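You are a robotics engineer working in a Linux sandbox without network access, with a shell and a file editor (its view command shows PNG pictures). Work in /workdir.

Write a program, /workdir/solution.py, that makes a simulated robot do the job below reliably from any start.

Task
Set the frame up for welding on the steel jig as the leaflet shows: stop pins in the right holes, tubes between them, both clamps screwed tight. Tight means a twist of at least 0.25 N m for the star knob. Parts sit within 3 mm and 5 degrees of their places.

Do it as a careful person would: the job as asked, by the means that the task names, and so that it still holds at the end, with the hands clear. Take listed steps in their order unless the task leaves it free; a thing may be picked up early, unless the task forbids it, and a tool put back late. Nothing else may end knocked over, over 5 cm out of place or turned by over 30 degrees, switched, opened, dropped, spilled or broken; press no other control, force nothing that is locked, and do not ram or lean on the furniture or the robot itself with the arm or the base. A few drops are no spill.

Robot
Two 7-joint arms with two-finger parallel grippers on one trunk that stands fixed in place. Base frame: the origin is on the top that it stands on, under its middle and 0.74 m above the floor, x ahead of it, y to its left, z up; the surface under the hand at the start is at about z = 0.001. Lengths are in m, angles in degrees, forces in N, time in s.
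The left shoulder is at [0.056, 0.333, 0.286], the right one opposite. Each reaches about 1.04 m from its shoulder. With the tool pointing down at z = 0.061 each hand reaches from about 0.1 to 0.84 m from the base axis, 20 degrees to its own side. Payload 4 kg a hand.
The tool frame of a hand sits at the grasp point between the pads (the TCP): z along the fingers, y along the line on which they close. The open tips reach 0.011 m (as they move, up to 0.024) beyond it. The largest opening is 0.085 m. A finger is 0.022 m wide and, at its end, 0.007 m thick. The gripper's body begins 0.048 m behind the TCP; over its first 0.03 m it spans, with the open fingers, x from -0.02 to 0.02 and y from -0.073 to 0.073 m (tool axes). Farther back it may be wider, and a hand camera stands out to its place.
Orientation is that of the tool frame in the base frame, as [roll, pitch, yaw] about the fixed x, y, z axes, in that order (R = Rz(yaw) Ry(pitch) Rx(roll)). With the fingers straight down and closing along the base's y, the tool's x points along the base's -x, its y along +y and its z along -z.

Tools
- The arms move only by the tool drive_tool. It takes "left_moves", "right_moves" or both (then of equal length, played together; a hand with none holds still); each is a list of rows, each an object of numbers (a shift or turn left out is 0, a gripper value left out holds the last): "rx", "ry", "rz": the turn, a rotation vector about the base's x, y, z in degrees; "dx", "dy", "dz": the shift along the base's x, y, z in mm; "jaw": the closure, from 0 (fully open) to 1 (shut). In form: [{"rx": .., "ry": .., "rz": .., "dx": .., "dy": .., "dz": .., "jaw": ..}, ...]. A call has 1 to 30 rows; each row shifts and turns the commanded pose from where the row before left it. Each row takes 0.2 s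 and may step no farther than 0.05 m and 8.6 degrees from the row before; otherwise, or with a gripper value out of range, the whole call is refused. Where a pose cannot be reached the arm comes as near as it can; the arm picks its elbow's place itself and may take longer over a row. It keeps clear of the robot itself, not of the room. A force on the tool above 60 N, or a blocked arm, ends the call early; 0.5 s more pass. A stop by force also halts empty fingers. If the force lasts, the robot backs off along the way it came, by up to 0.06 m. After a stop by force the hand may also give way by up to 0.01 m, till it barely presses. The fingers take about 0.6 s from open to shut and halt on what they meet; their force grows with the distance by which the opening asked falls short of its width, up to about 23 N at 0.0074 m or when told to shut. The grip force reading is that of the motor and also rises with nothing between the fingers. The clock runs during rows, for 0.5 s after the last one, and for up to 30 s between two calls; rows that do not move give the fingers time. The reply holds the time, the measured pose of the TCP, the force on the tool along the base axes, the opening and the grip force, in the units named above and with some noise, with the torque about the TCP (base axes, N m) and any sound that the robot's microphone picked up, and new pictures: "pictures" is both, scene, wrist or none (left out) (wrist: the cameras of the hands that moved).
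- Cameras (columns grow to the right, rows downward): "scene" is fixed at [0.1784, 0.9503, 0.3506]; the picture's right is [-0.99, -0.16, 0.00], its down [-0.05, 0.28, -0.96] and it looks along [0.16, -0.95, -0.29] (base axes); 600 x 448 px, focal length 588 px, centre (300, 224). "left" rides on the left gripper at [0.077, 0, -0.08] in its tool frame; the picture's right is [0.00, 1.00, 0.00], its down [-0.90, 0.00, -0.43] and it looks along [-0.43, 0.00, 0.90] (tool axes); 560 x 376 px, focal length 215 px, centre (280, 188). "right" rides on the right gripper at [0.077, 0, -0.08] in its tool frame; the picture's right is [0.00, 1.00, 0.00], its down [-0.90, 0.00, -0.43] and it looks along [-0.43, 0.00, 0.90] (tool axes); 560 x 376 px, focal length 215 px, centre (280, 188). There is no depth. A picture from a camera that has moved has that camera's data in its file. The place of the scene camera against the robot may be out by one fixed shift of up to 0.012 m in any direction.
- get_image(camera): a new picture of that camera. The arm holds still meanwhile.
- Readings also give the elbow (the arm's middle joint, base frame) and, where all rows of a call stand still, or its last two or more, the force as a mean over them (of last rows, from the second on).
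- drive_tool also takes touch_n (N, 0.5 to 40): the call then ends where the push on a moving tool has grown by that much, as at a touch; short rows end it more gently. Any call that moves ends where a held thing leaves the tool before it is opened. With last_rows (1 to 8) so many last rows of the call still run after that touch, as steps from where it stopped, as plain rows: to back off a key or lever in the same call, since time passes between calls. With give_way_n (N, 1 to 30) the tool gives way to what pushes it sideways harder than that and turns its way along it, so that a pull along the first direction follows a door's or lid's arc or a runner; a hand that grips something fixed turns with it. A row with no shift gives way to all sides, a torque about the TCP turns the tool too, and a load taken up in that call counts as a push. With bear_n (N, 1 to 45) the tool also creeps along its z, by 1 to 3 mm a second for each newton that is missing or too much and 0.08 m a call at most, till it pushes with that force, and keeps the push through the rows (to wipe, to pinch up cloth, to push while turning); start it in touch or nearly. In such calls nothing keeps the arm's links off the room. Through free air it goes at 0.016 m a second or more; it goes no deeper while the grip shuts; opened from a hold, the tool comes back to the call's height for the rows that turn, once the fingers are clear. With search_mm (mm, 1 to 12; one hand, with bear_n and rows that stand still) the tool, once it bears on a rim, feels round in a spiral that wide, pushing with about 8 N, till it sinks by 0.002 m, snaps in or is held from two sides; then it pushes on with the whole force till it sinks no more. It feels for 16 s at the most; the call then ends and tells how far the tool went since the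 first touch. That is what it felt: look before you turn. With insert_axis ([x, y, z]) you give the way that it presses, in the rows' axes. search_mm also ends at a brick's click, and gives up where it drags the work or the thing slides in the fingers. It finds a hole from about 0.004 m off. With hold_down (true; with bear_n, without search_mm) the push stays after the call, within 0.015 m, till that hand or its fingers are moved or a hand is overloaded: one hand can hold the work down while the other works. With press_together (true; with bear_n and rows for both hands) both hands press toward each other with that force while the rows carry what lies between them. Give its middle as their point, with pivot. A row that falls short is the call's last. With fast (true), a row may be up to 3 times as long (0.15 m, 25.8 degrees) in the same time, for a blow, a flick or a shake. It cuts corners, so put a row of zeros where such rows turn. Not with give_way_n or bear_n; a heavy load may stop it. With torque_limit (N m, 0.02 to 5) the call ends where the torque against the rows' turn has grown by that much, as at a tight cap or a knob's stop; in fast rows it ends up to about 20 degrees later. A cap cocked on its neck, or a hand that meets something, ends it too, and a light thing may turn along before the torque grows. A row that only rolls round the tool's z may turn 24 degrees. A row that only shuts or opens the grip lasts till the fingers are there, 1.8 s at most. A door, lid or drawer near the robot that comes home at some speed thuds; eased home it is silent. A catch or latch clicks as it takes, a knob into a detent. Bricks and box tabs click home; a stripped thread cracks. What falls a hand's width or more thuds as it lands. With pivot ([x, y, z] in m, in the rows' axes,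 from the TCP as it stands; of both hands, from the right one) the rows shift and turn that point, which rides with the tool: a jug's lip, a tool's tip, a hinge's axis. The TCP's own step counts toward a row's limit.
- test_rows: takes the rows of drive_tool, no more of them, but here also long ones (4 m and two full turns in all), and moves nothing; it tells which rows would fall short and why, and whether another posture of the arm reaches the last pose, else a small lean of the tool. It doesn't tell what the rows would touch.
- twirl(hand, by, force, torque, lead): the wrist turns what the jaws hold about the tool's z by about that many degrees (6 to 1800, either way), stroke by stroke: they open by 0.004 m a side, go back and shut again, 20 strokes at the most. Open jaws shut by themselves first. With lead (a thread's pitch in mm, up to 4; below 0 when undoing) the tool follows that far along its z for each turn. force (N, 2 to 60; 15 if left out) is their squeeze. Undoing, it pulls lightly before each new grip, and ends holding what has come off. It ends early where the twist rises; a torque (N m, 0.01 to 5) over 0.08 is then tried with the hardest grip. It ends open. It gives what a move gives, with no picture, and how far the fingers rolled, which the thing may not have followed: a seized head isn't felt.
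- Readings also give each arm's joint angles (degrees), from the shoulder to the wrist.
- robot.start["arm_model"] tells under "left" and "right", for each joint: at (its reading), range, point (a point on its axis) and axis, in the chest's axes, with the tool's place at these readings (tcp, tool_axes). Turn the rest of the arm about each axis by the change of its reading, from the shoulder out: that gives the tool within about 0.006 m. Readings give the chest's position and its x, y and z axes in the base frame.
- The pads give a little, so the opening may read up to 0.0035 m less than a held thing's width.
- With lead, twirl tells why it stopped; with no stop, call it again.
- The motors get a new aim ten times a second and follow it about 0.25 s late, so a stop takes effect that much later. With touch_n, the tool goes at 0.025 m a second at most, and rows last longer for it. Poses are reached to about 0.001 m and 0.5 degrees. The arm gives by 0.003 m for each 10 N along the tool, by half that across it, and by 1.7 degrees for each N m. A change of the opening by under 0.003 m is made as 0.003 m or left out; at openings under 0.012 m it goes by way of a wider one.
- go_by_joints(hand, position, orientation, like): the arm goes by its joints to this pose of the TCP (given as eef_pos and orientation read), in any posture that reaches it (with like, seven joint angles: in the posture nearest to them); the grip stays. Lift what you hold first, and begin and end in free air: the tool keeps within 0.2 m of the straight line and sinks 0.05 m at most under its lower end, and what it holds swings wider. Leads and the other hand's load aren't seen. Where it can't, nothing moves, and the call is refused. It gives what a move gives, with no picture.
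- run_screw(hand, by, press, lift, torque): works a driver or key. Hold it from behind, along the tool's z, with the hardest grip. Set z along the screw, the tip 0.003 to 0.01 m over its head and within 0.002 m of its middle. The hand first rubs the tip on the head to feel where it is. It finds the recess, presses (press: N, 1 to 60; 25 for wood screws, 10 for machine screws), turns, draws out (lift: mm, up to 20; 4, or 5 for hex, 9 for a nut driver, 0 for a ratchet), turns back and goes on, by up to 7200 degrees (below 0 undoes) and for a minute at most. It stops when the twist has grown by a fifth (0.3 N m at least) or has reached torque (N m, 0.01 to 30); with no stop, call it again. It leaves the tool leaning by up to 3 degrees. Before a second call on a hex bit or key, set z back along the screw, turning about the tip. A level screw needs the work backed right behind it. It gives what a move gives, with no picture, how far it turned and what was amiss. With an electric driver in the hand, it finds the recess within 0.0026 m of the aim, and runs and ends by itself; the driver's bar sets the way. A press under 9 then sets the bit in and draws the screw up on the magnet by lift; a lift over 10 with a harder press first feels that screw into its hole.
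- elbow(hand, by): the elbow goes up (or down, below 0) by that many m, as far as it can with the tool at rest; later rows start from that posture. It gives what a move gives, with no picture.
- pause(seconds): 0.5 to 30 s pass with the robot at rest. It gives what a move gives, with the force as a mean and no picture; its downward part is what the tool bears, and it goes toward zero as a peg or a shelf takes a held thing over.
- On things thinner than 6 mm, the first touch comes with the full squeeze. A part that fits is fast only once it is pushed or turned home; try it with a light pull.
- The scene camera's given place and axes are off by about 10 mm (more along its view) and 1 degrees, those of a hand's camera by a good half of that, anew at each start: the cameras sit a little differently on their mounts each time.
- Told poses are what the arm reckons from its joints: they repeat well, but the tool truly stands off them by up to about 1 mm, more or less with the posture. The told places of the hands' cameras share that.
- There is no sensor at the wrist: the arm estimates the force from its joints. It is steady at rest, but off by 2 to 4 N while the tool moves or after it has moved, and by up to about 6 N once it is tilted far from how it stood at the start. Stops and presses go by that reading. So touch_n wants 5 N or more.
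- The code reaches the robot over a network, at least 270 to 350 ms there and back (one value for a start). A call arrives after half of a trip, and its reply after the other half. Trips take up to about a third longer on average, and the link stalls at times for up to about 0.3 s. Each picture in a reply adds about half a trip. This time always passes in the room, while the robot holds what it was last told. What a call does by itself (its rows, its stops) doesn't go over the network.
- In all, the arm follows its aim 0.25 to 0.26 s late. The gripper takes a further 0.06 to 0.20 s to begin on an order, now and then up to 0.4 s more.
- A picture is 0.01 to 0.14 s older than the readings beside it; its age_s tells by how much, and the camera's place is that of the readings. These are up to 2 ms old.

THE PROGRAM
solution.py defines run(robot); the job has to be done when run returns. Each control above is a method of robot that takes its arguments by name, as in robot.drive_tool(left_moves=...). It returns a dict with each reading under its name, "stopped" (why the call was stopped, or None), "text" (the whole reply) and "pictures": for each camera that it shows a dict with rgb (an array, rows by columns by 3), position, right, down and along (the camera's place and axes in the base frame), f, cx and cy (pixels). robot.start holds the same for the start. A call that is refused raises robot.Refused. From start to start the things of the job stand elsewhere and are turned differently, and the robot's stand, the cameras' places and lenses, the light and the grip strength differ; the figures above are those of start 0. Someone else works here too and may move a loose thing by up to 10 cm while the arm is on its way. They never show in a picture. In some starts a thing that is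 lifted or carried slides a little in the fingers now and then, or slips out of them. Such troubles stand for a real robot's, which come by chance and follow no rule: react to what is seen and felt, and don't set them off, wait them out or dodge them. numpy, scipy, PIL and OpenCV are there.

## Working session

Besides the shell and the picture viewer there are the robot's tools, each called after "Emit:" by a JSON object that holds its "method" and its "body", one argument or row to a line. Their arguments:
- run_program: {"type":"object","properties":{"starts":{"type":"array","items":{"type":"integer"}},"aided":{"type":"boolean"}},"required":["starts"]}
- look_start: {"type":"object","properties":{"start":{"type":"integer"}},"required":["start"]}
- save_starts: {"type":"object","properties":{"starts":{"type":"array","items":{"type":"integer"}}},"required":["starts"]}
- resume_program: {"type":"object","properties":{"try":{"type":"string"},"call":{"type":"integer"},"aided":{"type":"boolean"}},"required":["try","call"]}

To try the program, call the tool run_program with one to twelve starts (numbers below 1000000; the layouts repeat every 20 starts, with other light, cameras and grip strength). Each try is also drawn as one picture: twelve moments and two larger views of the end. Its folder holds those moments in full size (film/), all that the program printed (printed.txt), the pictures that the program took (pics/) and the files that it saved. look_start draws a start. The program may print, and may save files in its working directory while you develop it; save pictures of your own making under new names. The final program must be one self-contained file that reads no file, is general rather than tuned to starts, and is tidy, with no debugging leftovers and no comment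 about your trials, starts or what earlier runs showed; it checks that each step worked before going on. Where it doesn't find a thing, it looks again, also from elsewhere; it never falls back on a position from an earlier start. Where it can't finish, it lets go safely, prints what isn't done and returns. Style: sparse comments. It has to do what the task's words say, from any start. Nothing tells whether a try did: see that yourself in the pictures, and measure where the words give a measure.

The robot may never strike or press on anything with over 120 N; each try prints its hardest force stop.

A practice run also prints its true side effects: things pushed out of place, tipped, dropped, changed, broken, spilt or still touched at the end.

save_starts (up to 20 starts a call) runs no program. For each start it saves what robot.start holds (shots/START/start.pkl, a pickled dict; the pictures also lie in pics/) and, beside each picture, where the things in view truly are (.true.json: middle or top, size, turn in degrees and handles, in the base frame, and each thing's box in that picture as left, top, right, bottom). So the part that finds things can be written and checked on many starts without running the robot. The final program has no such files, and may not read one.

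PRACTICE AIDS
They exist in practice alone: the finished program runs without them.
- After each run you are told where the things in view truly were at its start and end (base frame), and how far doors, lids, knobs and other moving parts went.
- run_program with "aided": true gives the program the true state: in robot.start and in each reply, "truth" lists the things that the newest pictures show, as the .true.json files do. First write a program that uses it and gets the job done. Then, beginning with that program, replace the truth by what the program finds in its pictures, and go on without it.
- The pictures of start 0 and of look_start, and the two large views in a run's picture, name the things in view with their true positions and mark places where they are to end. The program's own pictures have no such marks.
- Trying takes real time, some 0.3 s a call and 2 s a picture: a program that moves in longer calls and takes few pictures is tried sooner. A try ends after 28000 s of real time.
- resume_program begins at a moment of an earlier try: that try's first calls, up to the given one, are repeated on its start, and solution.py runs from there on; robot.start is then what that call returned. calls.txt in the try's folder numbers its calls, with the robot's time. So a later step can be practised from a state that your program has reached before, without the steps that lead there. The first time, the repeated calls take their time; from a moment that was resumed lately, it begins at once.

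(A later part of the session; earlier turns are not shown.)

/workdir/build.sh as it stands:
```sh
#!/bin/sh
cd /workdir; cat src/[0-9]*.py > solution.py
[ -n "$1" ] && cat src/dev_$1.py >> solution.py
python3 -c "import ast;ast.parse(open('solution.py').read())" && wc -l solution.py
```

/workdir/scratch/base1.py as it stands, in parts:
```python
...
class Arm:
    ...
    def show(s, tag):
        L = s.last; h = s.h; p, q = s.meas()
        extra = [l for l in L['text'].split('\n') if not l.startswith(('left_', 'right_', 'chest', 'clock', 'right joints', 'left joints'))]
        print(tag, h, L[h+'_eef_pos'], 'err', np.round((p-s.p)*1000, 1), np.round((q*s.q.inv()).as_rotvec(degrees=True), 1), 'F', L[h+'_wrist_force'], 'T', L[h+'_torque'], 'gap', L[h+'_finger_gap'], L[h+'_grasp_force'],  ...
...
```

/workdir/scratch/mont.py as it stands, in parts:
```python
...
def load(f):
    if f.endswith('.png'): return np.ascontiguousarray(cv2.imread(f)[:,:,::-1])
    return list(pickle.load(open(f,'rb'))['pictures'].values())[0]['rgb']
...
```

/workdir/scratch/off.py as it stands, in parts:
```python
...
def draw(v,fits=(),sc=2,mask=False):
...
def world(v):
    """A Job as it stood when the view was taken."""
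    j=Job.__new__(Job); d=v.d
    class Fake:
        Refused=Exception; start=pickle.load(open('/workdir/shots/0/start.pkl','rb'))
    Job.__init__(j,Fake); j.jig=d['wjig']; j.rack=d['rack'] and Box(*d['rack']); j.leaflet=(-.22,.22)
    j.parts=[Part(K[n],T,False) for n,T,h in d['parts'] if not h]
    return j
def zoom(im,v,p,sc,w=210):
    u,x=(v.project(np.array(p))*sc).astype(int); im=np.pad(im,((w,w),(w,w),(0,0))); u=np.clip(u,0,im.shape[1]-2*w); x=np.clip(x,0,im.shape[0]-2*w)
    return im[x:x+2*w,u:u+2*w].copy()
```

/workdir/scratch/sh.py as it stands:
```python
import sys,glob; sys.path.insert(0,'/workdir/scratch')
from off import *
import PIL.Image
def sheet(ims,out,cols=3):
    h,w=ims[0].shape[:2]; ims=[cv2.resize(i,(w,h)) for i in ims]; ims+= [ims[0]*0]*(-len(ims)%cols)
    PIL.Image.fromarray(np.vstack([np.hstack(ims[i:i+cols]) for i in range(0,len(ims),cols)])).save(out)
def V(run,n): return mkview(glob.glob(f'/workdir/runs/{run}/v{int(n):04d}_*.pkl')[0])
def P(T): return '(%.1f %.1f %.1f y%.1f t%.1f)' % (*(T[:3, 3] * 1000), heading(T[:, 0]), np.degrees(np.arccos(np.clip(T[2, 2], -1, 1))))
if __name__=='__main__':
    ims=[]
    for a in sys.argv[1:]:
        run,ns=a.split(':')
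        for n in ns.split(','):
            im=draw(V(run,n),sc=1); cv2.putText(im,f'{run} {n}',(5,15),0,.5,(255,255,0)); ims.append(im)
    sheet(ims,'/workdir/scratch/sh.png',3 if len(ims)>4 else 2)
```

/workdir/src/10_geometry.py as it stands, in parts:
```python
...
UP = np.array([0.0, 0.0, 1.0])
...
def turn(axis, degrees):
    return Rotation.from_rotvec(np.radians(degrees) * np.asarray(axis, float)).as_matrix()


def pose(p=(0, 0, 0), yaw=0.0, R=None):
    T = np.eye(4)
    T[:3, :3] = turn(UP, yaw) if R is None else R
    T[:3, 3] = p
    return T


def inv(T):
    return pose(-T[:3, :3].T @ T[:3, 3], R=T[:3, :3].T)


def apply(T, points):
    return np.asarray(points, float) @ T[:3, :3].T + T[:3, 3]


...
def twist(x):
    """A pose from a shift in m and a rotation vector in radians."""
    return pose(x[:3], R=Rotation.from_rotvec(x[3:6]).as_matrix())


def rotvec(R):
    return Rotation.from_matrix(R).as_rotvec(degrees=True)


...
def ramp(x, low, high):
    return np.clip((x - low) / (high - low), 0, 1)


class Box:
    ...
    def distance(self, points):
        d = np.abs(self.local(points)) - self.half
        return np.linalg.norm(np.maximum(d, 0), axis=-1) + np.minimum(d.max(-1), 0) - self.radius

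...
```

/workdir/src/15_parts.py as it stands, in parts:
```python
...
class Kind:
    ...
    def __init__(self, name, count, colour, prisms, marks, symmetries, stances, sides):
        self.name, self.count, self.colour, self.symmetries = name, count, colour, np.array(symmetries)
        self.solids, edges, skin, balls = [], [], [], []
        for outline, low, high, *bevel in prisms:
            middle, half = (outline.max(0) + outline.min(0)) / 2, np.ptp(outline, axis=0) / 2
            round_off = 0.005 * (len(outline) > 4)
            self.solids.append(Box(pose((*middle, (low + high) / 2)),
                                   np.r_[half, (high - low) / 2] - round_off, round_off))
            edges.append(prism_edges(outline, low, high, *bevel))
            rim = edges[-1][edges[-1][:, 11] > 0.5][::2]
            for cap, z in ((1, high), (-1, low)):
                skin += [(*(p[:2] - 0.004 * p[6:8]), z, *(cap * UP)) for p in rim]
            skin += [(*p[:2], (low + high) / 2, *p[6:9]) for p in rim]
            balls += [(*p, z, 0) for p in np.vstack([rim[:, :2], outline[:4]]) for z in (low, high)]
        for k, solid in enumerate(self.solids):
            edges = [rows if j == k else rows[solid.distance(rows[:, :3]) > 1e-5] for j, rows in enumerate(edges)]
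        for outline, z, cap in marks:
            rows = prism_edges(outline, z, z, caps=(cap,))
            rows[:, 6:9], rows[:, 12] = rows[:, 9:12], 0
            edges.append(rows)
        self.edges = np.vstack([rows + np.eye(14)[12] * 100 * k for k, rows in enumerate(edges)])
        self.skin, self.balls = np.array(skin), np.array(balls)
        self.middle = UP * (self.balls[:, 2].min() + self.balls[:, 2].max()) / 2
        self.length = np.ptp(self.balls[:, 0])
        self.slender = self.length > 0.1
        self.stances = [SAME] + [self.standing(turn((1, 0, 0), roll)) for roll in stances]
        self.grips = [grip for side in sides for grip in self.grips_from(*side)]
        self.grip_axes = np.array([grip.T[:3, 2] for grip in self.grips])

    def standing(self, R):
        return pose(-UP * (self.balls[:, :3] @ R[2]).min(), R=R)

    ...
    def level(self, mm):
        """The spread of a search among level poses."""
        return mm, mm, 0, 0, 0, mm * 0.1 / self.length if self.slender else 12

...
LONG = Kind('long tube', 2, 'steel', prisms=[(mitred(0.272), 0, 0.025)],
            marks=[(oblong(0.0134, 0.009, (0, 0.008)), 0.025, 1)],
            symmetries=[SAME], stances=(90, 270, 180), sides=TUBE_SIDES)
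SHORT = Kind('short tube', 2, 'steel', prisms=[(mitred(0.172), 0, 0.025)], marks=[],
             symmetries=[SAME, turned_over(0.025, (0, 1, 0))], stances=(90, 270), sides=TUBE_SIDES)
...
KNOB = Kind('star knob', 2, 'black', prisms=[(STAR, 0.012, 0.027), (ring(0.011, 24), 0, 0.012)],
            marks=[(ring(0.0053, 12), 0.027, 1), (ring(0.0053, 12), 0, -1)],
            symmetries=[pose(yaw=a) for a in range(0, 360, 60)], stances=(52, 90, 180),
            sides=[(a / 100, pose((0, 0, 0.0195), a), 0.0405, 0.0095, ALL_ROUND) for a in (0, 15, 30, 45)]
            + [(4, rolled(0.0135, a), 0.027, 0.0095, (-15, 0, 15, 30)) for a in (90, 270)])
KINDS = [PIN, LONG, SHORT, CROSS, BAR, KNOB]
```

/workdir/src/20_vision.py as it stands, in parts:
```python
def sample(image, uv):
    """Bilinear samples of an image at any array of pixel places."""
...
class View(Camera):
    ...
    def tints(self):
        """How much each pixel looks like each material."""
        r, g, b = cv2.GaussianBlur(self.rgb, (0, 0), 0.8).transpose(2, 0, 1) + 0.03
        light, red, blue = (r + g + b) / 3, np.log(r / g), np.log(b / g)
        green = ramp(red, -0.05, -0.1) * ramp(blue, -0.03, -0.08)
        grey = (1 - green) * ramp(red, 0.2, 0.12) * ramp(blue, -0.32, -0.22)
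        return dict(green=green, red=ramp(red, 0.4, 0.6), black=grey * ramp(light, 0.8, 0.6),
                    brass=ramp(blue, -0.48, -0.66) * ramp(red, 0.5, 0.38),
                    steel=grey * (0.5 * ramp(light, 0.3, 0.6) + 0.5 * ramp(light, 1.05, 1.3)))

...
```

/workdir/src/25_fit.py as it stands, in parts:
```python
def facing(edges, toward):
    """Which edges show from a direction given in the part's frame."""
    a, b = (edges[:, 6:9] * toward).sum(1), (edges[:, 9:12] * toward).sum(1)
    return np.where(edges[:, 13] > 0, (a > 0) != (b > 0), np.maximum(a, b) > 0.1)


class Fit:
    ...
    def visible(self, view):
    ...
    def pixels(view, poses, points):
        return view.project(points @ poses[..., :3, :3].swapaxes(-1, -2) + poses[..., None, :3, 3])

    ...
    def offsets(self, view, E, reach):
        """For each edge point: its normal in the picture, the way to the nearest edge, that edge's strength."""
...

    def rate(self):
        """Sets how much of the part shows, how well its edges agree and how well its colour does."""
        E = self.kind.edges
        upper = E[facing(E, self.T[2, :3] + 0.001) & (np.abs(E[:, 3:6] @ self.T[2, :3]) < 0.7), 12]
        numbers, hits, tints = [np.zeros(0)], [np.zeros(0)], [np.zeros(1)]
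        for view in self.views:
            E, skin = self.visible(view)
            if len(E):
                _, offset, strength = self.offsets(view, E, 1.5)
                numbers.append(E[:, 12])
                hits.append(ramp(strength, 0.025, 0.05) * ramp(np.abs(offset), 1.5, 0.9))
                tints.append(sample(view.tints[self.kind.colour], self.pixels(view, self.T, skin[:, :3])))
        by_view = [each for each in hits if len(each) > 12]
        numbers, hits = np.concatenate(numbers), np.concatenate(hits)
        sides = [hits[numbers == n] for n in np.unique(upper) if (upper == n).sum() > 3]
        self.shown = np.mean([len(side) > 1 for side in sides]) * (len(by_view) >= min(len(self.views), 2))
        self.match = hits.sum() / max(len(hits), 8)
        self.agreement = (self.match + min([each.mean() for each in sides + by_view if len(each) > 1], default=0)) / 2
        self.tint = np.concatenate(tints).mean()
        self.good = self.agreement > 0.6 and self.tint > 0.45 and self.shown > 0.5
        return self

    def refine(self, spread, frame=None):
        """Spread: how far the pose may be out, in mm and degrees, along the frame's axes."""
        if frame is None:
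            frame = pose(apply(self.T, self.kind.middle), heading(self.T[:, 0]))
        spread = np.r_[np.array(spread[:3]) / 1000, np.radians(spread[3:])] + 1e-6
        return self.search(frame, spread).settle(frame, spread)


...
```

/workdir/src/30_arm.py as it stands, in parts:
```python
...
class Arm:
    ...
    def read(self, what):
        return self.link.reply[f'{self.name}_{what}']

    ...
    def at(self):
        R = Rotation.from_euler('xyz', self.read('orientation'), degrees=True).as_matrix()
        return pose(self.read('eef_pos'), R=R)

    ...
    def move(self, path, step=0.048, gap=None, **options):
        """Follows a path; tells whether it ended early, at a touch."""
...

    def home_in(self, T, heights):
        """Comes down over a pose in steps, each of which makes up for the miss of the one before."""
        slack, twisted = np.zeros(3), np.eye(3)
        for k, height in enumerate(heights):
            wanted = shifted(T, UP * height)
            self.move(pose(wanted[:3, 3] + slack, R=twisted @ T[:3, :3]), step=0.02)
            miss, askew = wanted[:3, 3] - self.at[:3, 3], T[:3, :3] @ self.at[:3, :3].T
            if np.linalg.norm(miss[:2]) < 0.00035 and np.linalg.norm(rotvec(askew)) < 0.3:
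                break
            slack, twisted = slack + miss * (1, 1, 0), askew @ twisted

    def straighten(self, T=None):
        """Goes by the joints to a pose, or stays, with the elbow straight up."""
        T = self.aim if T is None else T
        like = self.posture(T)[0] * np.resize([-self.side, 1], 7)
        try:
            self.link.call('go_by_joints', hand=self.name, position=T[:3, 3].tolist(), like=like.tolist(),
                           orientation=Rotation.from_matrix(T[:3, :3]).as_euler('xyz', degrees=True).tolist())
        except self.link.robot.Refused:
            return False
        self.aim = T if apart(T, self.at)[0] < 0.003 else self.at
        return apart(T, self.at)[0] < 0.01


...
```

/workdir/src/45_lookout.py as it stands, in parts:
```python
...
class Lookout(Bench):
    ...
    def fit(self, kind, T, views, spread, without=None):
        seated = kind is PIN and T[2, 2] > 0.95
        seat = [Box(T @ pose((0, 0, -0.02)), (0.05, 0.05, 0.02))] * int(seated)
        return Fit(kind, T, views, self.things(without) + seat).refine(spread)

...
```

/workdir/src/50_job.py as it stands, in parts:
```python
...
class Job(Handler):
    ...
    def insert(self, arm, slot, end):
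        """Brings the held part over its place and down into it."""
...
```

Emit:
{"method": "run_program", "body": {
  "starts": [0],
  "aided": true
}}

```text
start 0: the program ran to its end; ended at 202 s after 132 calls; force stops 0; side effects: none; picture: runs/013_start0/film.png
truly, at the start (base frame, m): stop pin middle [0.288, 0.364, 0.035], turned -90.0 degrees; stop pin middle [0.35, 0.364, 0.035], turned -90.0 degrees; stop pin middle [0.412, 0.364, 0.035], turned -90.0 degrees; stop pin middle [0.474, 0.364, 0.035], turned -90.0 degrees; stop pin middle [0.288, 0.306, 0.035], turned -90.0 degrees; stop pin middle [0.35, 0.306, 0.035], turned -90.0 degrees; stop pin middle [0.412, 0.306, 0.035], turned -90.0 degrees; stop pin middle [0.474, 0.306, 0.035], turned -90.0 degrees; long tube middle [0.296, 0.225, 0.013], turned -172.0 degrees; short tube middle [0.409, -0.299, 0.013], turned 1.0 degrees; long tube middle [0.438, -0.215, 0.013], turned 13.0 degrees; short tube middle [0.427, -0.349, 0.013], turned 3.0 degrees; cross tube middle [0.442, -0.425, 0.013], turned -62.0 degrees; clamp bar middle [0.187, -0.166, 0.008], turned 108.0 degrees; clamp bar middle [0.21, -0.37, 0.008], turned -120.0 degrees; star knob middle [0.518, 0.448, 0.014], turned 143.0 degrees
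truly, at the end (base frame, m): stop pin middle [0.288, 0.364, 0.035], turned -90.0 degrees; stop pin middle [0.35, 0.364, 0.035], turned -90.0 degrees; stop pin middle [0.412, 0.364, 0.035], turned -90.0 degrees; stop pin middle [0.474, 0.364, 0.035], turned -90.0 degrees; stop pin middle [0.288, 0.306, 0.035], turned -90.0 degrees; stop pin middle [0.35, 0.306, 0.035], turned -90.0 degrees; stop pin middle [0.412, 0.306, 0.035], turned -90.0 degrees; stop pin middle [0.474, 0.306, 0.035], turned -90.0 degrees; long tube middle [0.296, 0.225, 0.013], turned -172.0 degrees; short tube middle [0.409, -0.299, 0.013], turned 1.0 degrees; long tube middle [0.438, -0.215, 0.013], turned 13.0 degrees; short tube middle [0.427, -0.349, 0.013], turned 3.0 degrees; cross tube middle [0.442, -0.425, 0.013], turned -62.0 degrees; clamp bar middle [0.187, -0.166, 0.008], turned 108.0 degrees; clamp bar middle [0.21, -0.37, 0.008], turned -120.0 degrees; star knob middle [0.518, 0.448, 0.014], turned 143.0 degrees
```

```bash
cd /workdir && cat runs/013_start0/log.txt | cut -c1-110 | tr -s ' '; ./build.sh log
```

```text
arrive aim [-0. 0. 0.] err [-0.2 -0.5 0.2] [ 0.1 0.1 -0. ]
zero aim [-0. 0. 0.] err [-0.3 -0.3 0.4] [-0. 0. 0.]
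zero aim [-0. 0. 0.] err [-0.3 -0.3 0.4] [-0. 0. 0.]
zero aim [-0. 0. 0.] err [-0.3 -0.3 0.4] [-0. 0. 0.]
down aim [-0. 0. -3.] err [ 0.5 -0.3 -0.1] [-0. 0.1 0. ]
down aim [-0. 0. -6.] err [ 0.8 -0.2 -0. ] [-0. 0.1 0. ]
down aim [-0. 0. -9.] err [ 0.7 -0.1 -0. ] [-0. 0. 0.]
down aim [ -0. 0. -12.] err [ 0.8 -0.3 0.1] [-0. 0. 0.1]
down aim [ -0. 0. -15.] err [-0.7 -0.5 -0.4] [-0. 0.1 0.1]
down aim [ -0. 0. -18.] err [-0.1 0.1 0.4] [-0. 0. 0.1]
step aim [ -0. 0.3 -18. ] err [-0.2 -0.2 0.5] [-0. 0. 0.1]
step aim [ -0. 0.6 -18. ] err [-0.2 -0.5 0.5] [-0. 0. 0.1]
step aim [ -0. 0.9 -18. ] err [0. 0.1 0.5] [-0. 0. 0.1]
step aim [ -0. 1.2 -18. ] err [ 0. -0.3 0.4] [-0. 0. 0.1]
step aim [ -0. 1.5 -18. ] err [ 0. -0.6 0.4] [-0. 0. 0.1]
step aim [ -0. 1.8 -18. ] err [-0.1 0.2 0.6] [-0. 0. 0.]
step aim [ -0. 2.1 -18. ] err [-0.1 -0.1 0.5] [-0. 0. 0.1]
step aim [ -0. 1.8 -18. ] err [-0.1 0.2 0.5] [-0. 0. 0.1]
step aim [ -0. 1.5 -18. ] err [-0.1 0.5 0.5] [-0. 0. 0.1]
step aim [ -0. 1.2 -18. ] err [ 0.2 -0.4 0.3] [-0. 0. 0.1]
step aim [ -0. 0.9 -18. ] err [0.2 0. 0.3] [-0. 0. 0.1]
step aim [ -0. 0.6 -18. ] err [0.2 0.3 0.3] [-0. 0. 0.1]
step aim [ -0. 0.3 -18. ] err [ 0.1 -0.6 0.3] [-0. 0. 0.1]
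step aim [ -0. 0. -18.] err [ 0.1 -0.2 0.3] [-0. 0. 0.1]
step aim [ -0. -0.3 -18. ] err [0.1 0.1 0.3] [-0. 0. 0.1]
step aim [ -0. -0.6 -18. ] err [ 0.1 -0.4 0.4] [-0. 0. 0.1]
step aim [ 0.3 -0.6 -18. ] err [-0.2 -0.4 0.5] [-0. 0. 0.1]
step aim [ 0.6 -0.6 -18. ] err [ 0.6 -0.1 0.4] [-0. 0. 0.1]
step aim [ 0.9 -0.6 -18. ] err [ 0.2 -0.1 0.4] [-0. 0. 0.1]
step aim [ 1.2 -0.6 -18. ] err [-0.1 -0.1 0.4] [-0. 0. 0.1]
step aim [ 1.5 -0.6 -18. ] err [-0.4 -0.1 0.4] [-0. 0. 0.1]
step aim [ 1.8 -0.6 -18. ] err [ 0.5 -0.2 0.4] [-0. 0. 0.1]
step aim [ 2.1 -0.6 -18. ] err [ 0.1 -0.2 0.5] [-0. 0. 0.1]
step aim [ 1.8 -0.6 -18. ] err [ 0.4 -0.2 0.4] [-0. 0. 0.1]
step aim [ 1.5 -0.6 -18. ] err [ 0.7 -0.2 0.4] [-0. 0. 0.1]
step aim [ 1.2 -0.6 -18. ] err [-0. -0.3 0.3] [-0. 0. 0.1]
step aim [ 0.9 -0.6 -18. ] err [ 0.3 -0.3 0.4] [-0. 0. 0.1]
step aim [ 0.6 -0.6 -18. ] err [ 0.6 -0.3 0.4] [-0. 0. 0.1]
step aim [ 0.3 -0.6 -18. ] err [ 0.9 -0.3 0.4] [-0. 0. 0.1]
step aim [ -0. -0.6 -18. ] err [ 0.1 -0.5 0.3] [-0. 0. 0.1]
step aim [ -0.3 -0.6 -18. ] err [ 0.4 -0.5 0.3] [-0. 0. 0.1]
step aim [ -0.6 -0.6 -18. ] err [ 0.7 -0.5 0.3] [-0. 0. 0.1]
from (1, 0, 0) aim [0. 0. 0.] err [0.7 0.6 0.5] [-0. 0. 0.1]
from (1, 0, 0) aim [0. 0. 0.] err [0.3 0.2 0. ] [-0. 0. 0.]
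from (-1, 0, 0) aim [0. 0. 0.] err [0.9 0.2 0.1] [-0. 0. 0.]
from (-1, 0, 0) aim [0. 0. 0.] err [0.7 0.6 0.2] [-0. 0. 0.]
from (0, 1, 0) aim [0. 0. 0.] err [0.7 0.4 0. ] [-0. 0. 0.]
from (0, 1, 0) aim [0. 0. 0.] err [ 0.7 0.4 -0.1] [-0. 0. 0.]
from (0, -1, 0) aim [0. 0. 0.] err [0.8 0.5 0.1] [-0. 0. 0.1]
from (0, -1, 0) aim [0. 0. 0.] err [ 0.5 0.5 -0.2] [-0. 0. 0.1]
from (0, 0, 1) aim [0. 0. 0.] err [0.7 0.5 0.3] [-0. 0. 0.1]
from (0, 0, 1) aim [0. 0. 0.] err [0.6 0.5 0.1] [-0. 0. 0.]
from (0, 0, -1) aim [0. 0. 0.] err [0.4 0.4 0. ] [-0. 0. 0.1]
from (0, 0, -1) aim [0. 0. 0.] err [0.3 0.3 0.5] [-0. 0. 0.]
slow aim [0. 0. 0.] err [0.7 0.4 0.4] [-0. 0. 0.]
slow aim [0. 0. 0.] err [ 0.9 0.3 -0.1] [-0. 0. 0.]
slow aim [0. 0. 0.] err [1. 0.7 0.2] [-0. 0. 0.1]
slow aim [0. 0. 0.] err [0.7 0.1 0.1] [-0. 0. 0.1]
spiral aim [0. 0. 0.] err [0.9 0.7 0.5] [-0. 0. 0.1]
spiral aim [0. 0. 0.] err [0.2 0.5 0.2] [-0. 0. 0.1]
spiral aim [0. 0. 0.] err [0.4 0.6 0.1] [-0. 0. 0.1]
spiral aim [0. 0. 0.] err [0.6 0.4 0.3] [-0. 0. 0.1]
arrive aim [0. 0. 0.] err [ 0.7 0.8 -0.1] [-0.32 0.16 -0.4 ]
zero aim [0. 0. 0.] err [0.9 0.4 0.7] [-0.05 0.09 -0.2 ]
zero aim [0. 0. 0.] err [0.9 0.4 0.6] [-0.05 0.09 -0.2 ]
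zero aim [0. 0. 0.] err [0.9 0.4 0.6] [-0.05 0.09 -0.2 ]
down aim [ 0. 0. -3.] err [ 1.1 0.5 -0.3] [-0.19 0.12 -0.2 ]
down aim [ 0. 0. -6.] err [0.1 0.3 0.1] [-0.19 0.12 -0.2 ]
down aim [ 0. 0. -9.] err [ 0.7 -0.2 -0.2] [-0.19 0.12 -0.2 ]
down aim [ 0. 0. -12.] err [ 0.9 0.3 -0.4] [-0.1 0.17 -0.2 ]
down aim [ 0. 0. -15.] err [0.8 0.1 0.9] [-0.05 0.09 -0.2 ]
down aim [ 0. 0. -18.] err [ 0.9 0.1 -0.2] [-0.19 0.12 -0.2 ]
step aim [ 0. 0.3 -18. ] err [ 1. -0.1 0. ] [-0.05 0.09 -0.2 ]
step aim [ 0. 0.6 -18. ] err [0.9 0.7 0.3] [-0.05 0.09 -0.2 ]
step aim [ 0. 0.9 -18. ] err [0.9 0.4 0.1] [-0.05 0.09 -0.2 ]
step aim [ 0. 1.2 -18. ] err [0.9 0.1 0.2] [-0.05 0.09 -0.2 ]
step aim [ 0. 1.5 -18. ] err [ 0.9 -0.2 0.2] [-0.05 0.09 -0.2 ]
step aim [ 0. 1.8 -18. ] err [0.7 0.7 0.1] [-0.05 0.09 -0.2 ]
step aim [ 0. 2.1 -18. ] err [0.7 0.3 0. ] [-0.05 0.09 -0.2 ]
step aim [ 0. 1.8 -18. ] err [0.7 0.6 0. ] [-0.05 0.09 -0.2 ]
step aim [ 0. 1.5 -18. ] err [0.7 0.9 0. ] [-0.05 0.09 -0.2 ]
step aim [ 0. 1.2 -18. ] err [ 0.9 0. -0.3] [-0.05 0.09 -0.2 ]
step aim [ 0. 0.9 -18. ] err [ 0.8 0.4 -0.2] [-0.05 0.09 -0.2 ]
step aim [ 0. 0.6 -18. ] err [ 0.8 0.7 -0.2] [-0.05 0.09 -0.2 ]
step aim [ 0. 0.3 -18. ] err [ 0.3 0.7 -0.1] [-0.1 0.17 -0.2 ]
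step aim [ 0. 0. -18.] err [0.7 0.5 0.1] [-0.05 0.09 -0.2 ]
step aim [ 0. -0.3 -18. ] err [0.7 0.8 0. ] [-0.05 0.09 -0.2 ]
step aim [ 0. -0.6 -18. ] err [ 0.8 -0. 0.1] [-0.05 0.09 -0.2 ]
step aim [ 0.3 -0.6 -18. ] err [ 0.4 -0. 0.1] [-0.05 0.09 -0.2 ]
step aim [ 0.6 -0.6 -18. ] err [ 0.1 -0. 0.1] [-0.05 0.09 -0.2 ]
step aim [ 0.9 -0.6 -18. ] err [0.8 0.4 0.1] [-0.05 0.09 -0.2 ]
step aim [ 1.2 -0.6 -18. ] err [0.4 0.4 0.1] [-0.05 0.09 -0.2 ]
step aim [ 1.5 -0.6 -18. ] err [0.1 0.4 0.1] [-0.05 0.09 -0.2 ]
step aim [ 1.8 -0.6 -18. ] err [-0.2 0.4 0.1] [-0.05 0.09 -0.2 ]
step aim [ 2.1 -0.6 -18. ] err [ 0.6 0.4 -0.1] [-0.1 0.17 -0.2 ]
step aim [ 1.8 -0.6 -18. ] err [0.8 0.5 0. ] [-0.05 0.09 -0.2 ]
step aim [ 1.5 -0.6 -18. ] err [ 0.1 0.3 -0.2] [-0.05 0.09 -0.2 ]
step aim [ 1.2 -0.6 -18. ] err [ 0.5 0.2 -0.1] [-0.05 0.09 -0.2 ]
step aim [ 0.9 -0.6 -18. ] err [ 0.7 0.2 -0.2] [-0.05 0.09 -0.2 ]
step aim [ 0.6 -0.6 -18. ] err [ 1. 0.2 -0.2] [-0.05 0.09 -0.2 ]
step aim [ 0.3 -0.6 -18. ] err [ 0.4 0.1 -0.1] [-0.05 0.09 -0.2 ]
step aim [ 0. -0.6 -18. ] err [ 0.8 0.1 -0.1] [-0.05 0.09 -0.2 ]
step aim [ -0.3 -0.6 -18. ] err [ 1.1 0.1 -0.1] [-0.05 0.09 -0.2 ]
step aim [ -0.6 -0.6 -18. ] err [ 0.3 0.2 -0.4] [-0.05 0.09 -0.2 ]
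from (1, 0, 0) aim [ 0. 0. -0.] err [1.2 0.8 1. ] [-0.05 0.09 -0.2 ]
from (1, 0, 0) aim [0. 0. 0.] err [1. 1. 1.] [-0.05 0.09 -0.2 ]
from (-1, 0, 0) aim [0. 0. 0.] err [ 1.1 0.3 -0.3] [-0.19 0.12 -0.2 ]
from (-1, 0, 0) aim [0. 0. 0.] err [1.1 0.3 0.1] [-0.1 0.17 -0.2 ]
from (0, 1, 0) aim [0. 0. 0.] err [1.5 0.6 0.2] [-0.05 0.09 -0.2 ]
from (0, 1, 0) aim [0. 0. 0.] err [ 1.1 1. -0.2] [-0.05 0.09 -0.2 ]
from (0, -1, 0) aim [0. 0. 0.] err [ 0.7 0.9 -0.6] [-0.19 0.12 -0.2 ]
from (0, -1, 0) aim [0. 0. 0.] err [0.8 1. 0. ] [-0.19 0.12 -0.2 ]
from (0, 0, 1) aim [0. 0. 0.] err [0.9 0.9 0. ] [-0.19 0.12 -0.2 ]
from (0, 0, 1) aim [0. 0. 0.] err [ 0.9 0.8 -0.2] [-0.05 0.09 -0.2 ]
from (0, 0, -1) aim [0. 0. 0.] err [0.8 0.5 0.5] [-0.05 0.09 -0.2 ]
from (0, 0, -1) aim [0. 0. 0.] err [0.7 0.6 0.1] [-0.05 0.09 -0.2 ]
slow aim [0. 0. 0.] err [0.8 0.8 0.2] [-0.1 0.17 -0.2 ]
slow aim [0. 0. 0.] err [1.1 0.6 0. ] [-0.05 0.09 -0.2 ]
slow aim [0. 0. 0.] err [0.9 0.7 0.6] [-0.05 0.09 -0.2 ]
slow aim [0. 0. 0.] err [1. 1. 0.3] [-0.1 0.17 -0.2 ]
spiral aim [0. 0. 0.] err [1.4 1.2 0.2] [-0.1 0.17 -0.2 ]
spiral aim [0. 0. 0.] err [1.3 0.9 0.1] [-0.05 0.09 -0.2 ]
spiral aim [0. 0. 0.] err [1.2 0.9 0.2] [-0.05 0.09 -0.2 ]
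spiral aim [0. 0. 0.] err [1.4 1. 0.2] [-0.05 0.09 -0.2 ]
1727 solution.py
```

```bash
cd /workdir && cat > scratch/t8.py <<'EOF'
import sys; sys.path.insert(0,'/workdir/scratch')
from sh import *
v=V('011_start0',384)
for t in v.d['truth']:
    if 'tube' in t['name']: print({k:t[k] for k in t if k not in('box',)})
ims=[]
for run,n in (('011_start0',384),('011_start1',352),('011_start2',296),('011_start1',370),('011_start5',380),('011_start2',314)):
    v=V(run,n); j=world(v)
    im=draw(v,[],3); ims.append(im[:1000,200:1500])
sheet([cv2.resize(i,None,fx=.55,fy=.55,interpolation=cv2.INTER_AREA) for i in ims],'scratch/sh.png',3)
EOF
python3 scratch/t8.py; grep -o '"name": "[a-z ]*place[^}]*' -r shots/0/pics/*.true.json | head; python3 -c "
import json;d=json.load(open('/workdir/shots/0/pics/000_right.true.json'));print([k for k in d])" 2>/dev/null || ls shots/0/pics
```

```text
{'name': 'long tube', 'centre': [0.306, 0.006, 0.048], 'size': [0.272, 0.025, 0.025], 'yaw': -90.0, 'tilt': 0, 'foot_top_z': [0.035, 0.06]}
{'name': 'short tube', 'centre': [0.382, 0.129, 0.048], 'size': [0.172, 0.025, 0.025], 'yaw': 180.0, 'tilt': 0, 'foot_top_z': [0.035, 0.06]}
{'name': 'long tube', 'centre': [0.456, 0.005, 0.048], 'size': [0.272, 0.025, 0.025], 'yaw': 90.0, 'tilt': 0, 'foot_top_z': [0.035, 0.06]}
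{'name': 'short tube', 'centre': [0.379, -0.118, 0.048], 'size': [0.172, 0.025, 0.025], 'yaw': 0.0, 'tilt': 0, 'foot_top_z': [0.035, 0.06]}
{'name': 'cross tube', 'centre': [0.442, -0.425, 0.013], 'size': [0.025, 0.138, 0.025], 'yaw': -62.0, 'tilt': 0, 'foot_top_z': [0.0, 0.025]}
['time_s', 'things']
```

View /workdir/scratch/sh.png

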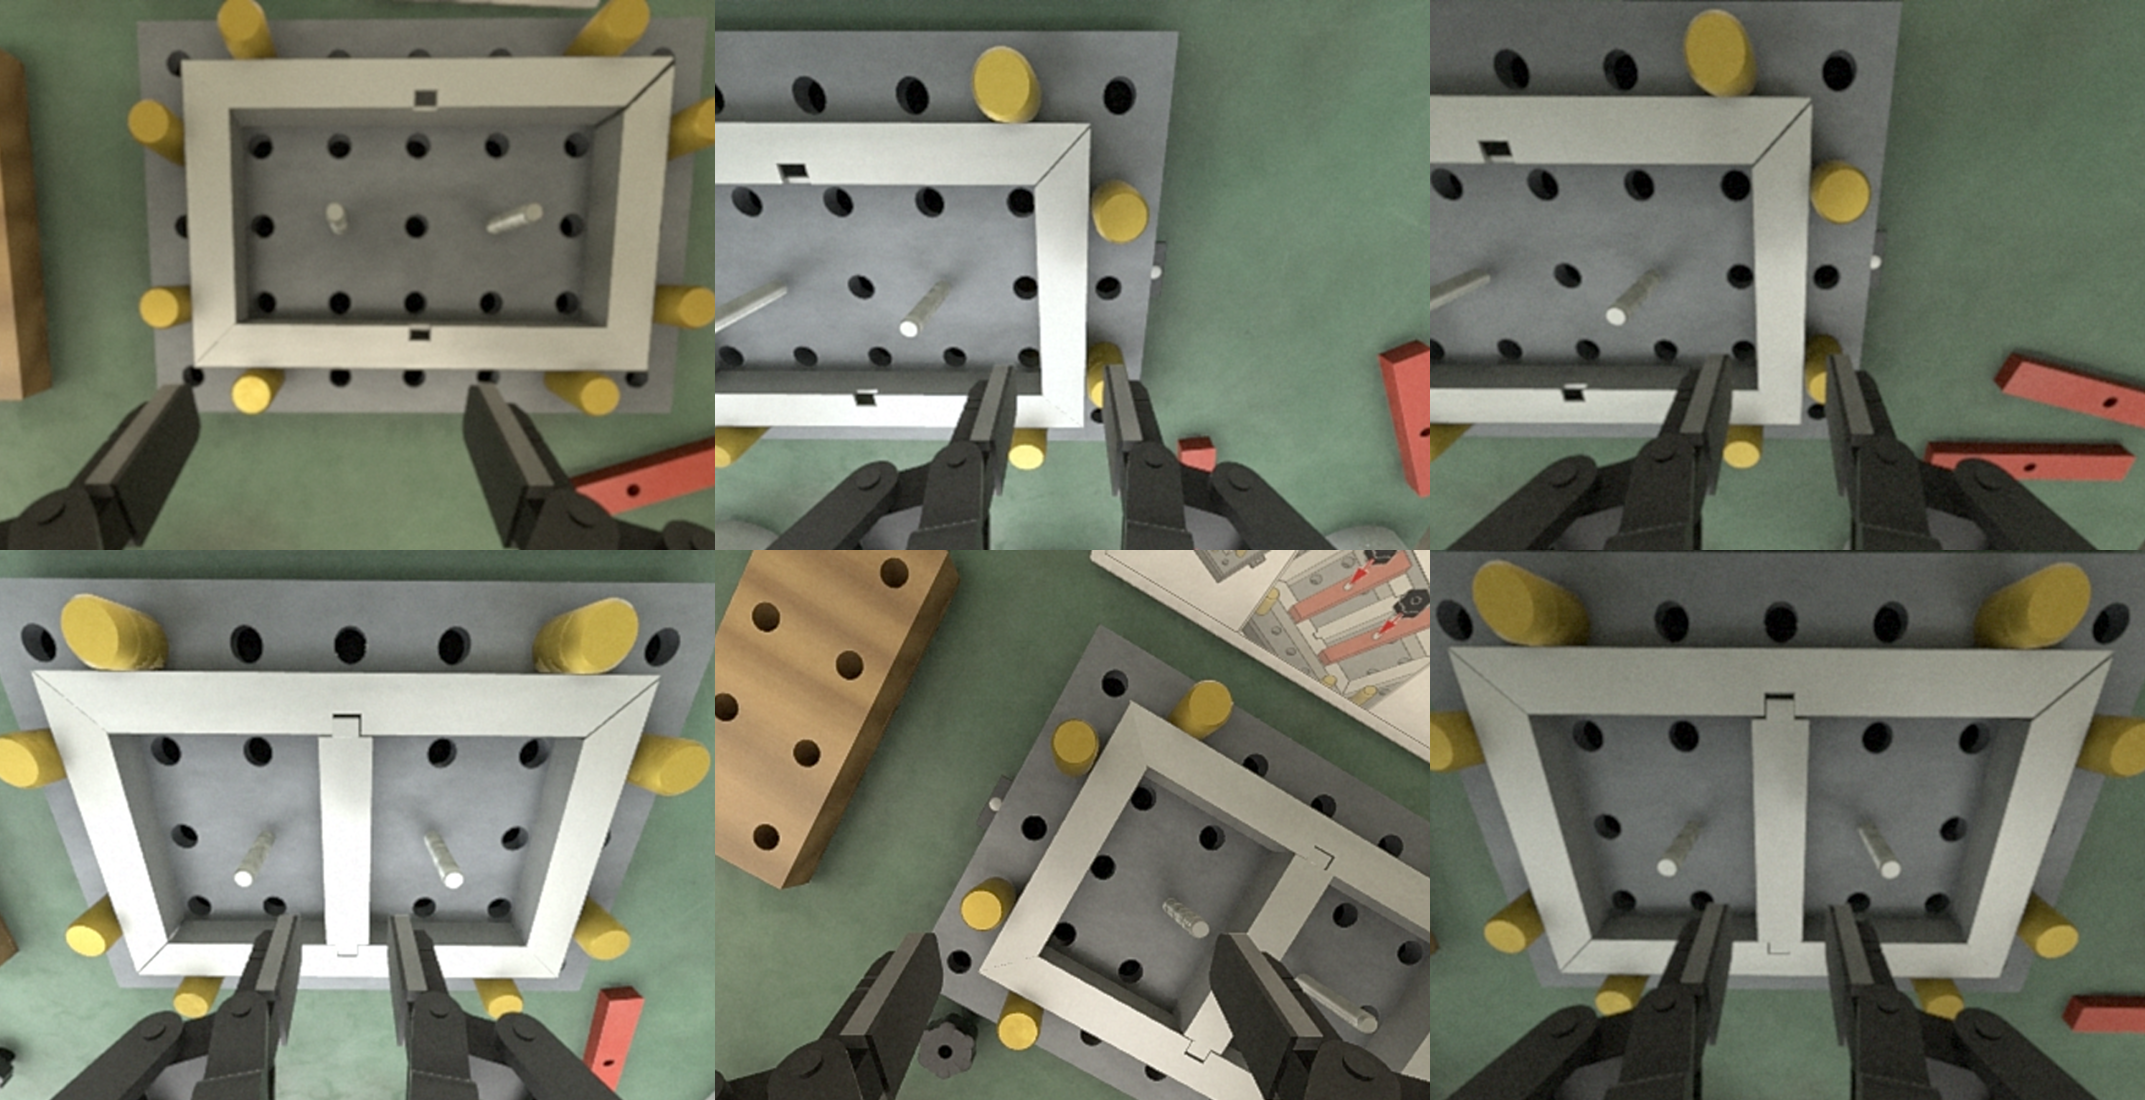

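```bash
cd /workdir && cp -r src old/src_v3
python3 - <<'EOF'
import re
def sub(f,a,b,n=1):
    s=open(f).read(); assert s.count(a)>=1,(f,a); assert n!=1 or s.count(a)==1,(f,a,s.count(a)); open(f,'w').write(s.replace(a,b))
# parts: twins
f='src/15_parts.py'
sub(f,"""        self.grips = [grip""","""        self.twins = self.lookalikes()
        self.grips = [grip""")
sub(f,"""    def standing(self, R):""",'''    def lookalikes(self):
        """The turns of the part that leave its main body where it is."""
        body, twins = self.solids[0].T, []
        for roll, yaw in product(range(0, 360, 90 if self.colour == 'steel' else 180), (0, 180)):
            twin = body @ pose(R=turn((1, 0, 0), roll) @ turn(UP, yaw)) @ inv(body)
            if not any(np.allclose(twin, other @ S) for other in twins for S in self.symmetries):
                twins.append(twin)
        return twins

    def standing(self, R):''')
# fit rating
f='src/25_fit.py'
sub(f,"np.maximum(a, b) > 0.1)","np.maximum(a, b) > np.where(a == b, 0.3, 0.1))")
s=open(f).read()
a=s.index("    def rate(self):"); b=s.index("    def refine(")
s=s[:a]+'''    def flush(self, E):
        """Which upper edges meet a neighbour at their own height, where they hardly show."""
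        below = apply(self.T, E[:, :3]) - UP * 0.003
        near = np.any([box.distance(below) < 0.0025 for box in self.boxes], axis=0)
        return near & (E[:, 9:12] @ self.T[2, :3] > 0.98)

    def rate(self):
        """Sets how much of the part shows, how well its edges agree and how well its colour does."""
        E = self.kind.edges
        upper = E[facing(E, self.T[2, :3] + 0.001) & (np.abs(E[:, 3:6] @ self.T[2, :3]) < 0.7), 12]
        upper = [n for n in np.unique(upper) if (upper == n).sum() > 3]
        seen, numbers, hits, tints = [np.zeros(0)], [np.zeros(0)], [np.zeros(0)], [np.zeros(1)]
        for view in self.views:
            E, skin = self.visible(view)
            if len(E):
                _, offset, strength = self.offsets(view, E, 1.5)
                clear = ~self.flush(E)
                seen.append(E[:, 12])
                numbers.append(E[clear, 12])
                hits.append((ramp(strength, 0.025, 0.05) * ramp(np.abs(offset), 1.5, 0.9))[clear])
                tints.append(sample(view.tints[self.kind.colour], self.pixels(view, self.T, skin[:, :3])))
        by_view = [each for each in hits if len(each) > 12]
        seen, numbers, hits = map(np.concatenate, (seen, numbers, hits))
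        groups = [hits[numbers == n] for n in upper] + by_view
        self.shown = np.mean([(seen == n).sum() > 1 for n in upper]) * (len(by_view) >= min(len(self.views), 2))
        self.match = hits.sum() / max(len(hits), 8)
        self.agreement = (self.match + min([each.mean() for each in groups if len(each) > 1], default=0)) / 2
        self.evidence = (hits - 0.6).sum()
        self.tint = np.concatenate(tints).mean()
        self.good = self.agreement > 0.6 and self.tint > max(1.05 - self.agreement, 0.2) and self.shown > 0.5
        return self

'''+s[b:]
open(f,'w').write(s)
sub('src/20_vision.py',"ramp(light, 0.8, 0.6),","ramp(light, 0.95, 0.65),")
# arm
f='src/30_arm.py'
s=open(f).read()
a=s.index("    def home_in("); b=s.index("    def straighten(")
s=s[:a]+'''    def home_in(self, T, heights):
        """Comes down over a pose in steps, making up for the mean miss of the steps before."""
        misses, slack = [], np.zeros(6)
        for height in heights:
            self.move(pose(T[:3, 3] + (*slack[:2], height), R=twist(slack)[:3, :3] @ T[:3, :3]), step=0.02)
            askew = np.radians(rotvec(self.aim[:3, :3] @ self.at[:3, :3].T))
            misses.append(np.r_[self.aim[:3, 3] - self.at[:3, 3], askew])
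            slack = np.mean(misses, axis=0)

'''+s[b:]
open(f,'w').write(s)
EOF
cat > scratch/t9.py <<'EOF'
import sys; sys.path.insert(0,'/workdir/scratch')
from sh import *
print([(k.name,len(k.twins)) for k in KINDS])
v=V('011_start5',458); j=world(v)
p=[p for p in j.parts if p.kind is KNOB and p.T[2,3]<.01][0]
f=j.fit(KNOB,p.T,[v],KNOB.level(2),p); E,sk=f.visible(v); c=sample(v.rgb,f.pixels(v,f.T,sk[:,:3]))+.03
print(f.tint,f.agreement,np.percentile(c.mean(1),(10,50,90)),np.log(c[:,0]/c[:,1]).mean(),np.log(c[:,2]/c[:,1]).mean())
for n in (384,387,523,526):
    v=V('011_start0',n); j=world(v)
    for p in j.parts:
        if p.kind in (LONG,SHORT) and p.T[2,3]>.03:
            f=j.fit(p.kind,p.T,[v],p.kind.level(1.5),p); print(n,p.kind.name,P(f.T),np.round([f.shown,f.match,f.agreement,f.tint],2))
EOF
python3 scratch/t9.py
```

```text
[('stop pin', 2), ('long tube', 8), ('short tube', 4), ('cross tube', 4), ('clamp bar', 1), ('star knob', 2)]
0.47141293300014425 0.9549145729538382 [0.446 0.82  0.92 ] 0.038292237 -0.031727873
384 long tube (306.4 5.5 35.0 y-90.3 t0.0) [1.   0.61 0.61 0.95]
384 long tube (456.2 4.8 35.0 y90.0 t0.0) [1.   0.85 0.85 0.84]
384 short tube (382.9 129.1 35.0 y179.8 t0.0) [1.   0.91 0.91 0.87]
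384 short tube (383.0 -130.4 47.6 y-0.8 t85.7) [1.   0.63 0.35 0.68]
387 long tube (306.4 5.2 35.0 y-90.5 t0.0) [1.   0.69 0.69 0.96]
387 long tube (455.8 4.8 35.0 y90.0 t0.0) [0.8  0.94 0.94 0.8 ]
387 short tube (380.4 128.2 35.0 y-179.9 t0.0) [1.   0.8  0.8  0.84]
387 short tube (378.0 -131.7 47.6 y-1.6 t85.7) [1.   0.58 0.29 0.75]
523 long tube (456.2 4.7 35.0 y89.9 t0.0) [1.   0.95 0.92 0.93]
523 short tube (382.1 129.4 35.0 y179.6 t0.0) [1.   0.69 0.69 0.96]
526 long tube (456.6 4.1 35.0 y90.0 t0.0) [1.   0.84 0.82 0.85]
526 short tube (382.1 129.4 35.0 y179.7 t0.0) [1.   0.97 0.97 0.95]
```

```bash
cd /workdir && python3 - <<'EOF'
s=open('src/20_vision.py').read()
s=s.replace("black=grey * ramp(light, 0.95, 0.65),","\n                    black=grey * (0.45 * ramp(light, 1.3, 1.0) + 0.55 * ramp(light, 0.8, 0.6)),").replace("0.6), \n","0.6),\n")
open('src/20_vision.py','w').write(s)
EOF
cat > scratch/t9.py <<'EOF'
import sys; sys.path.insert(0,'/workdir/scratch')
from sh import *
ims=[]
for n in (384,387,523):
    v=V('011_start0',n); j=world(v)
    im=draw(v,[],4)
    for p in j.parts:
        if p.kind in (LONG,SHORT) and .03<p.T[2,3]<.04:
            f=j.fit(p.kind,p.T,[v],p.kind.level(1.5),p); E,_=f.visible(v); _,off,st=f.offsets(v,E,1.5); fl=f.flush(E)
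            h=ramp(st, 0.025, 0.05) * ramp(np.abs(off), 1.5, 0.9)
            for (u,w),a,b,s_ in zip(f.pixels(v,f.T,E[:,:3]),h,fl,st): cv2.circle(im,(int((u+.5)*4),int((w+.5)*4)),4,(0,0,255) if b else (0,255,0) if a>.5 else (255,0,0) if s_<.035 else (255,0,255),-1)
    ims.append(cv2.resize(zoom(im,v,j.jig[:3,3],4,700),(700,700),interpolation=cv2.INTER_AREA))
sheet(ims,'scratch/sh.png',3)
EOF
python3 scratch/t9.py
```

```text
(no output)
```

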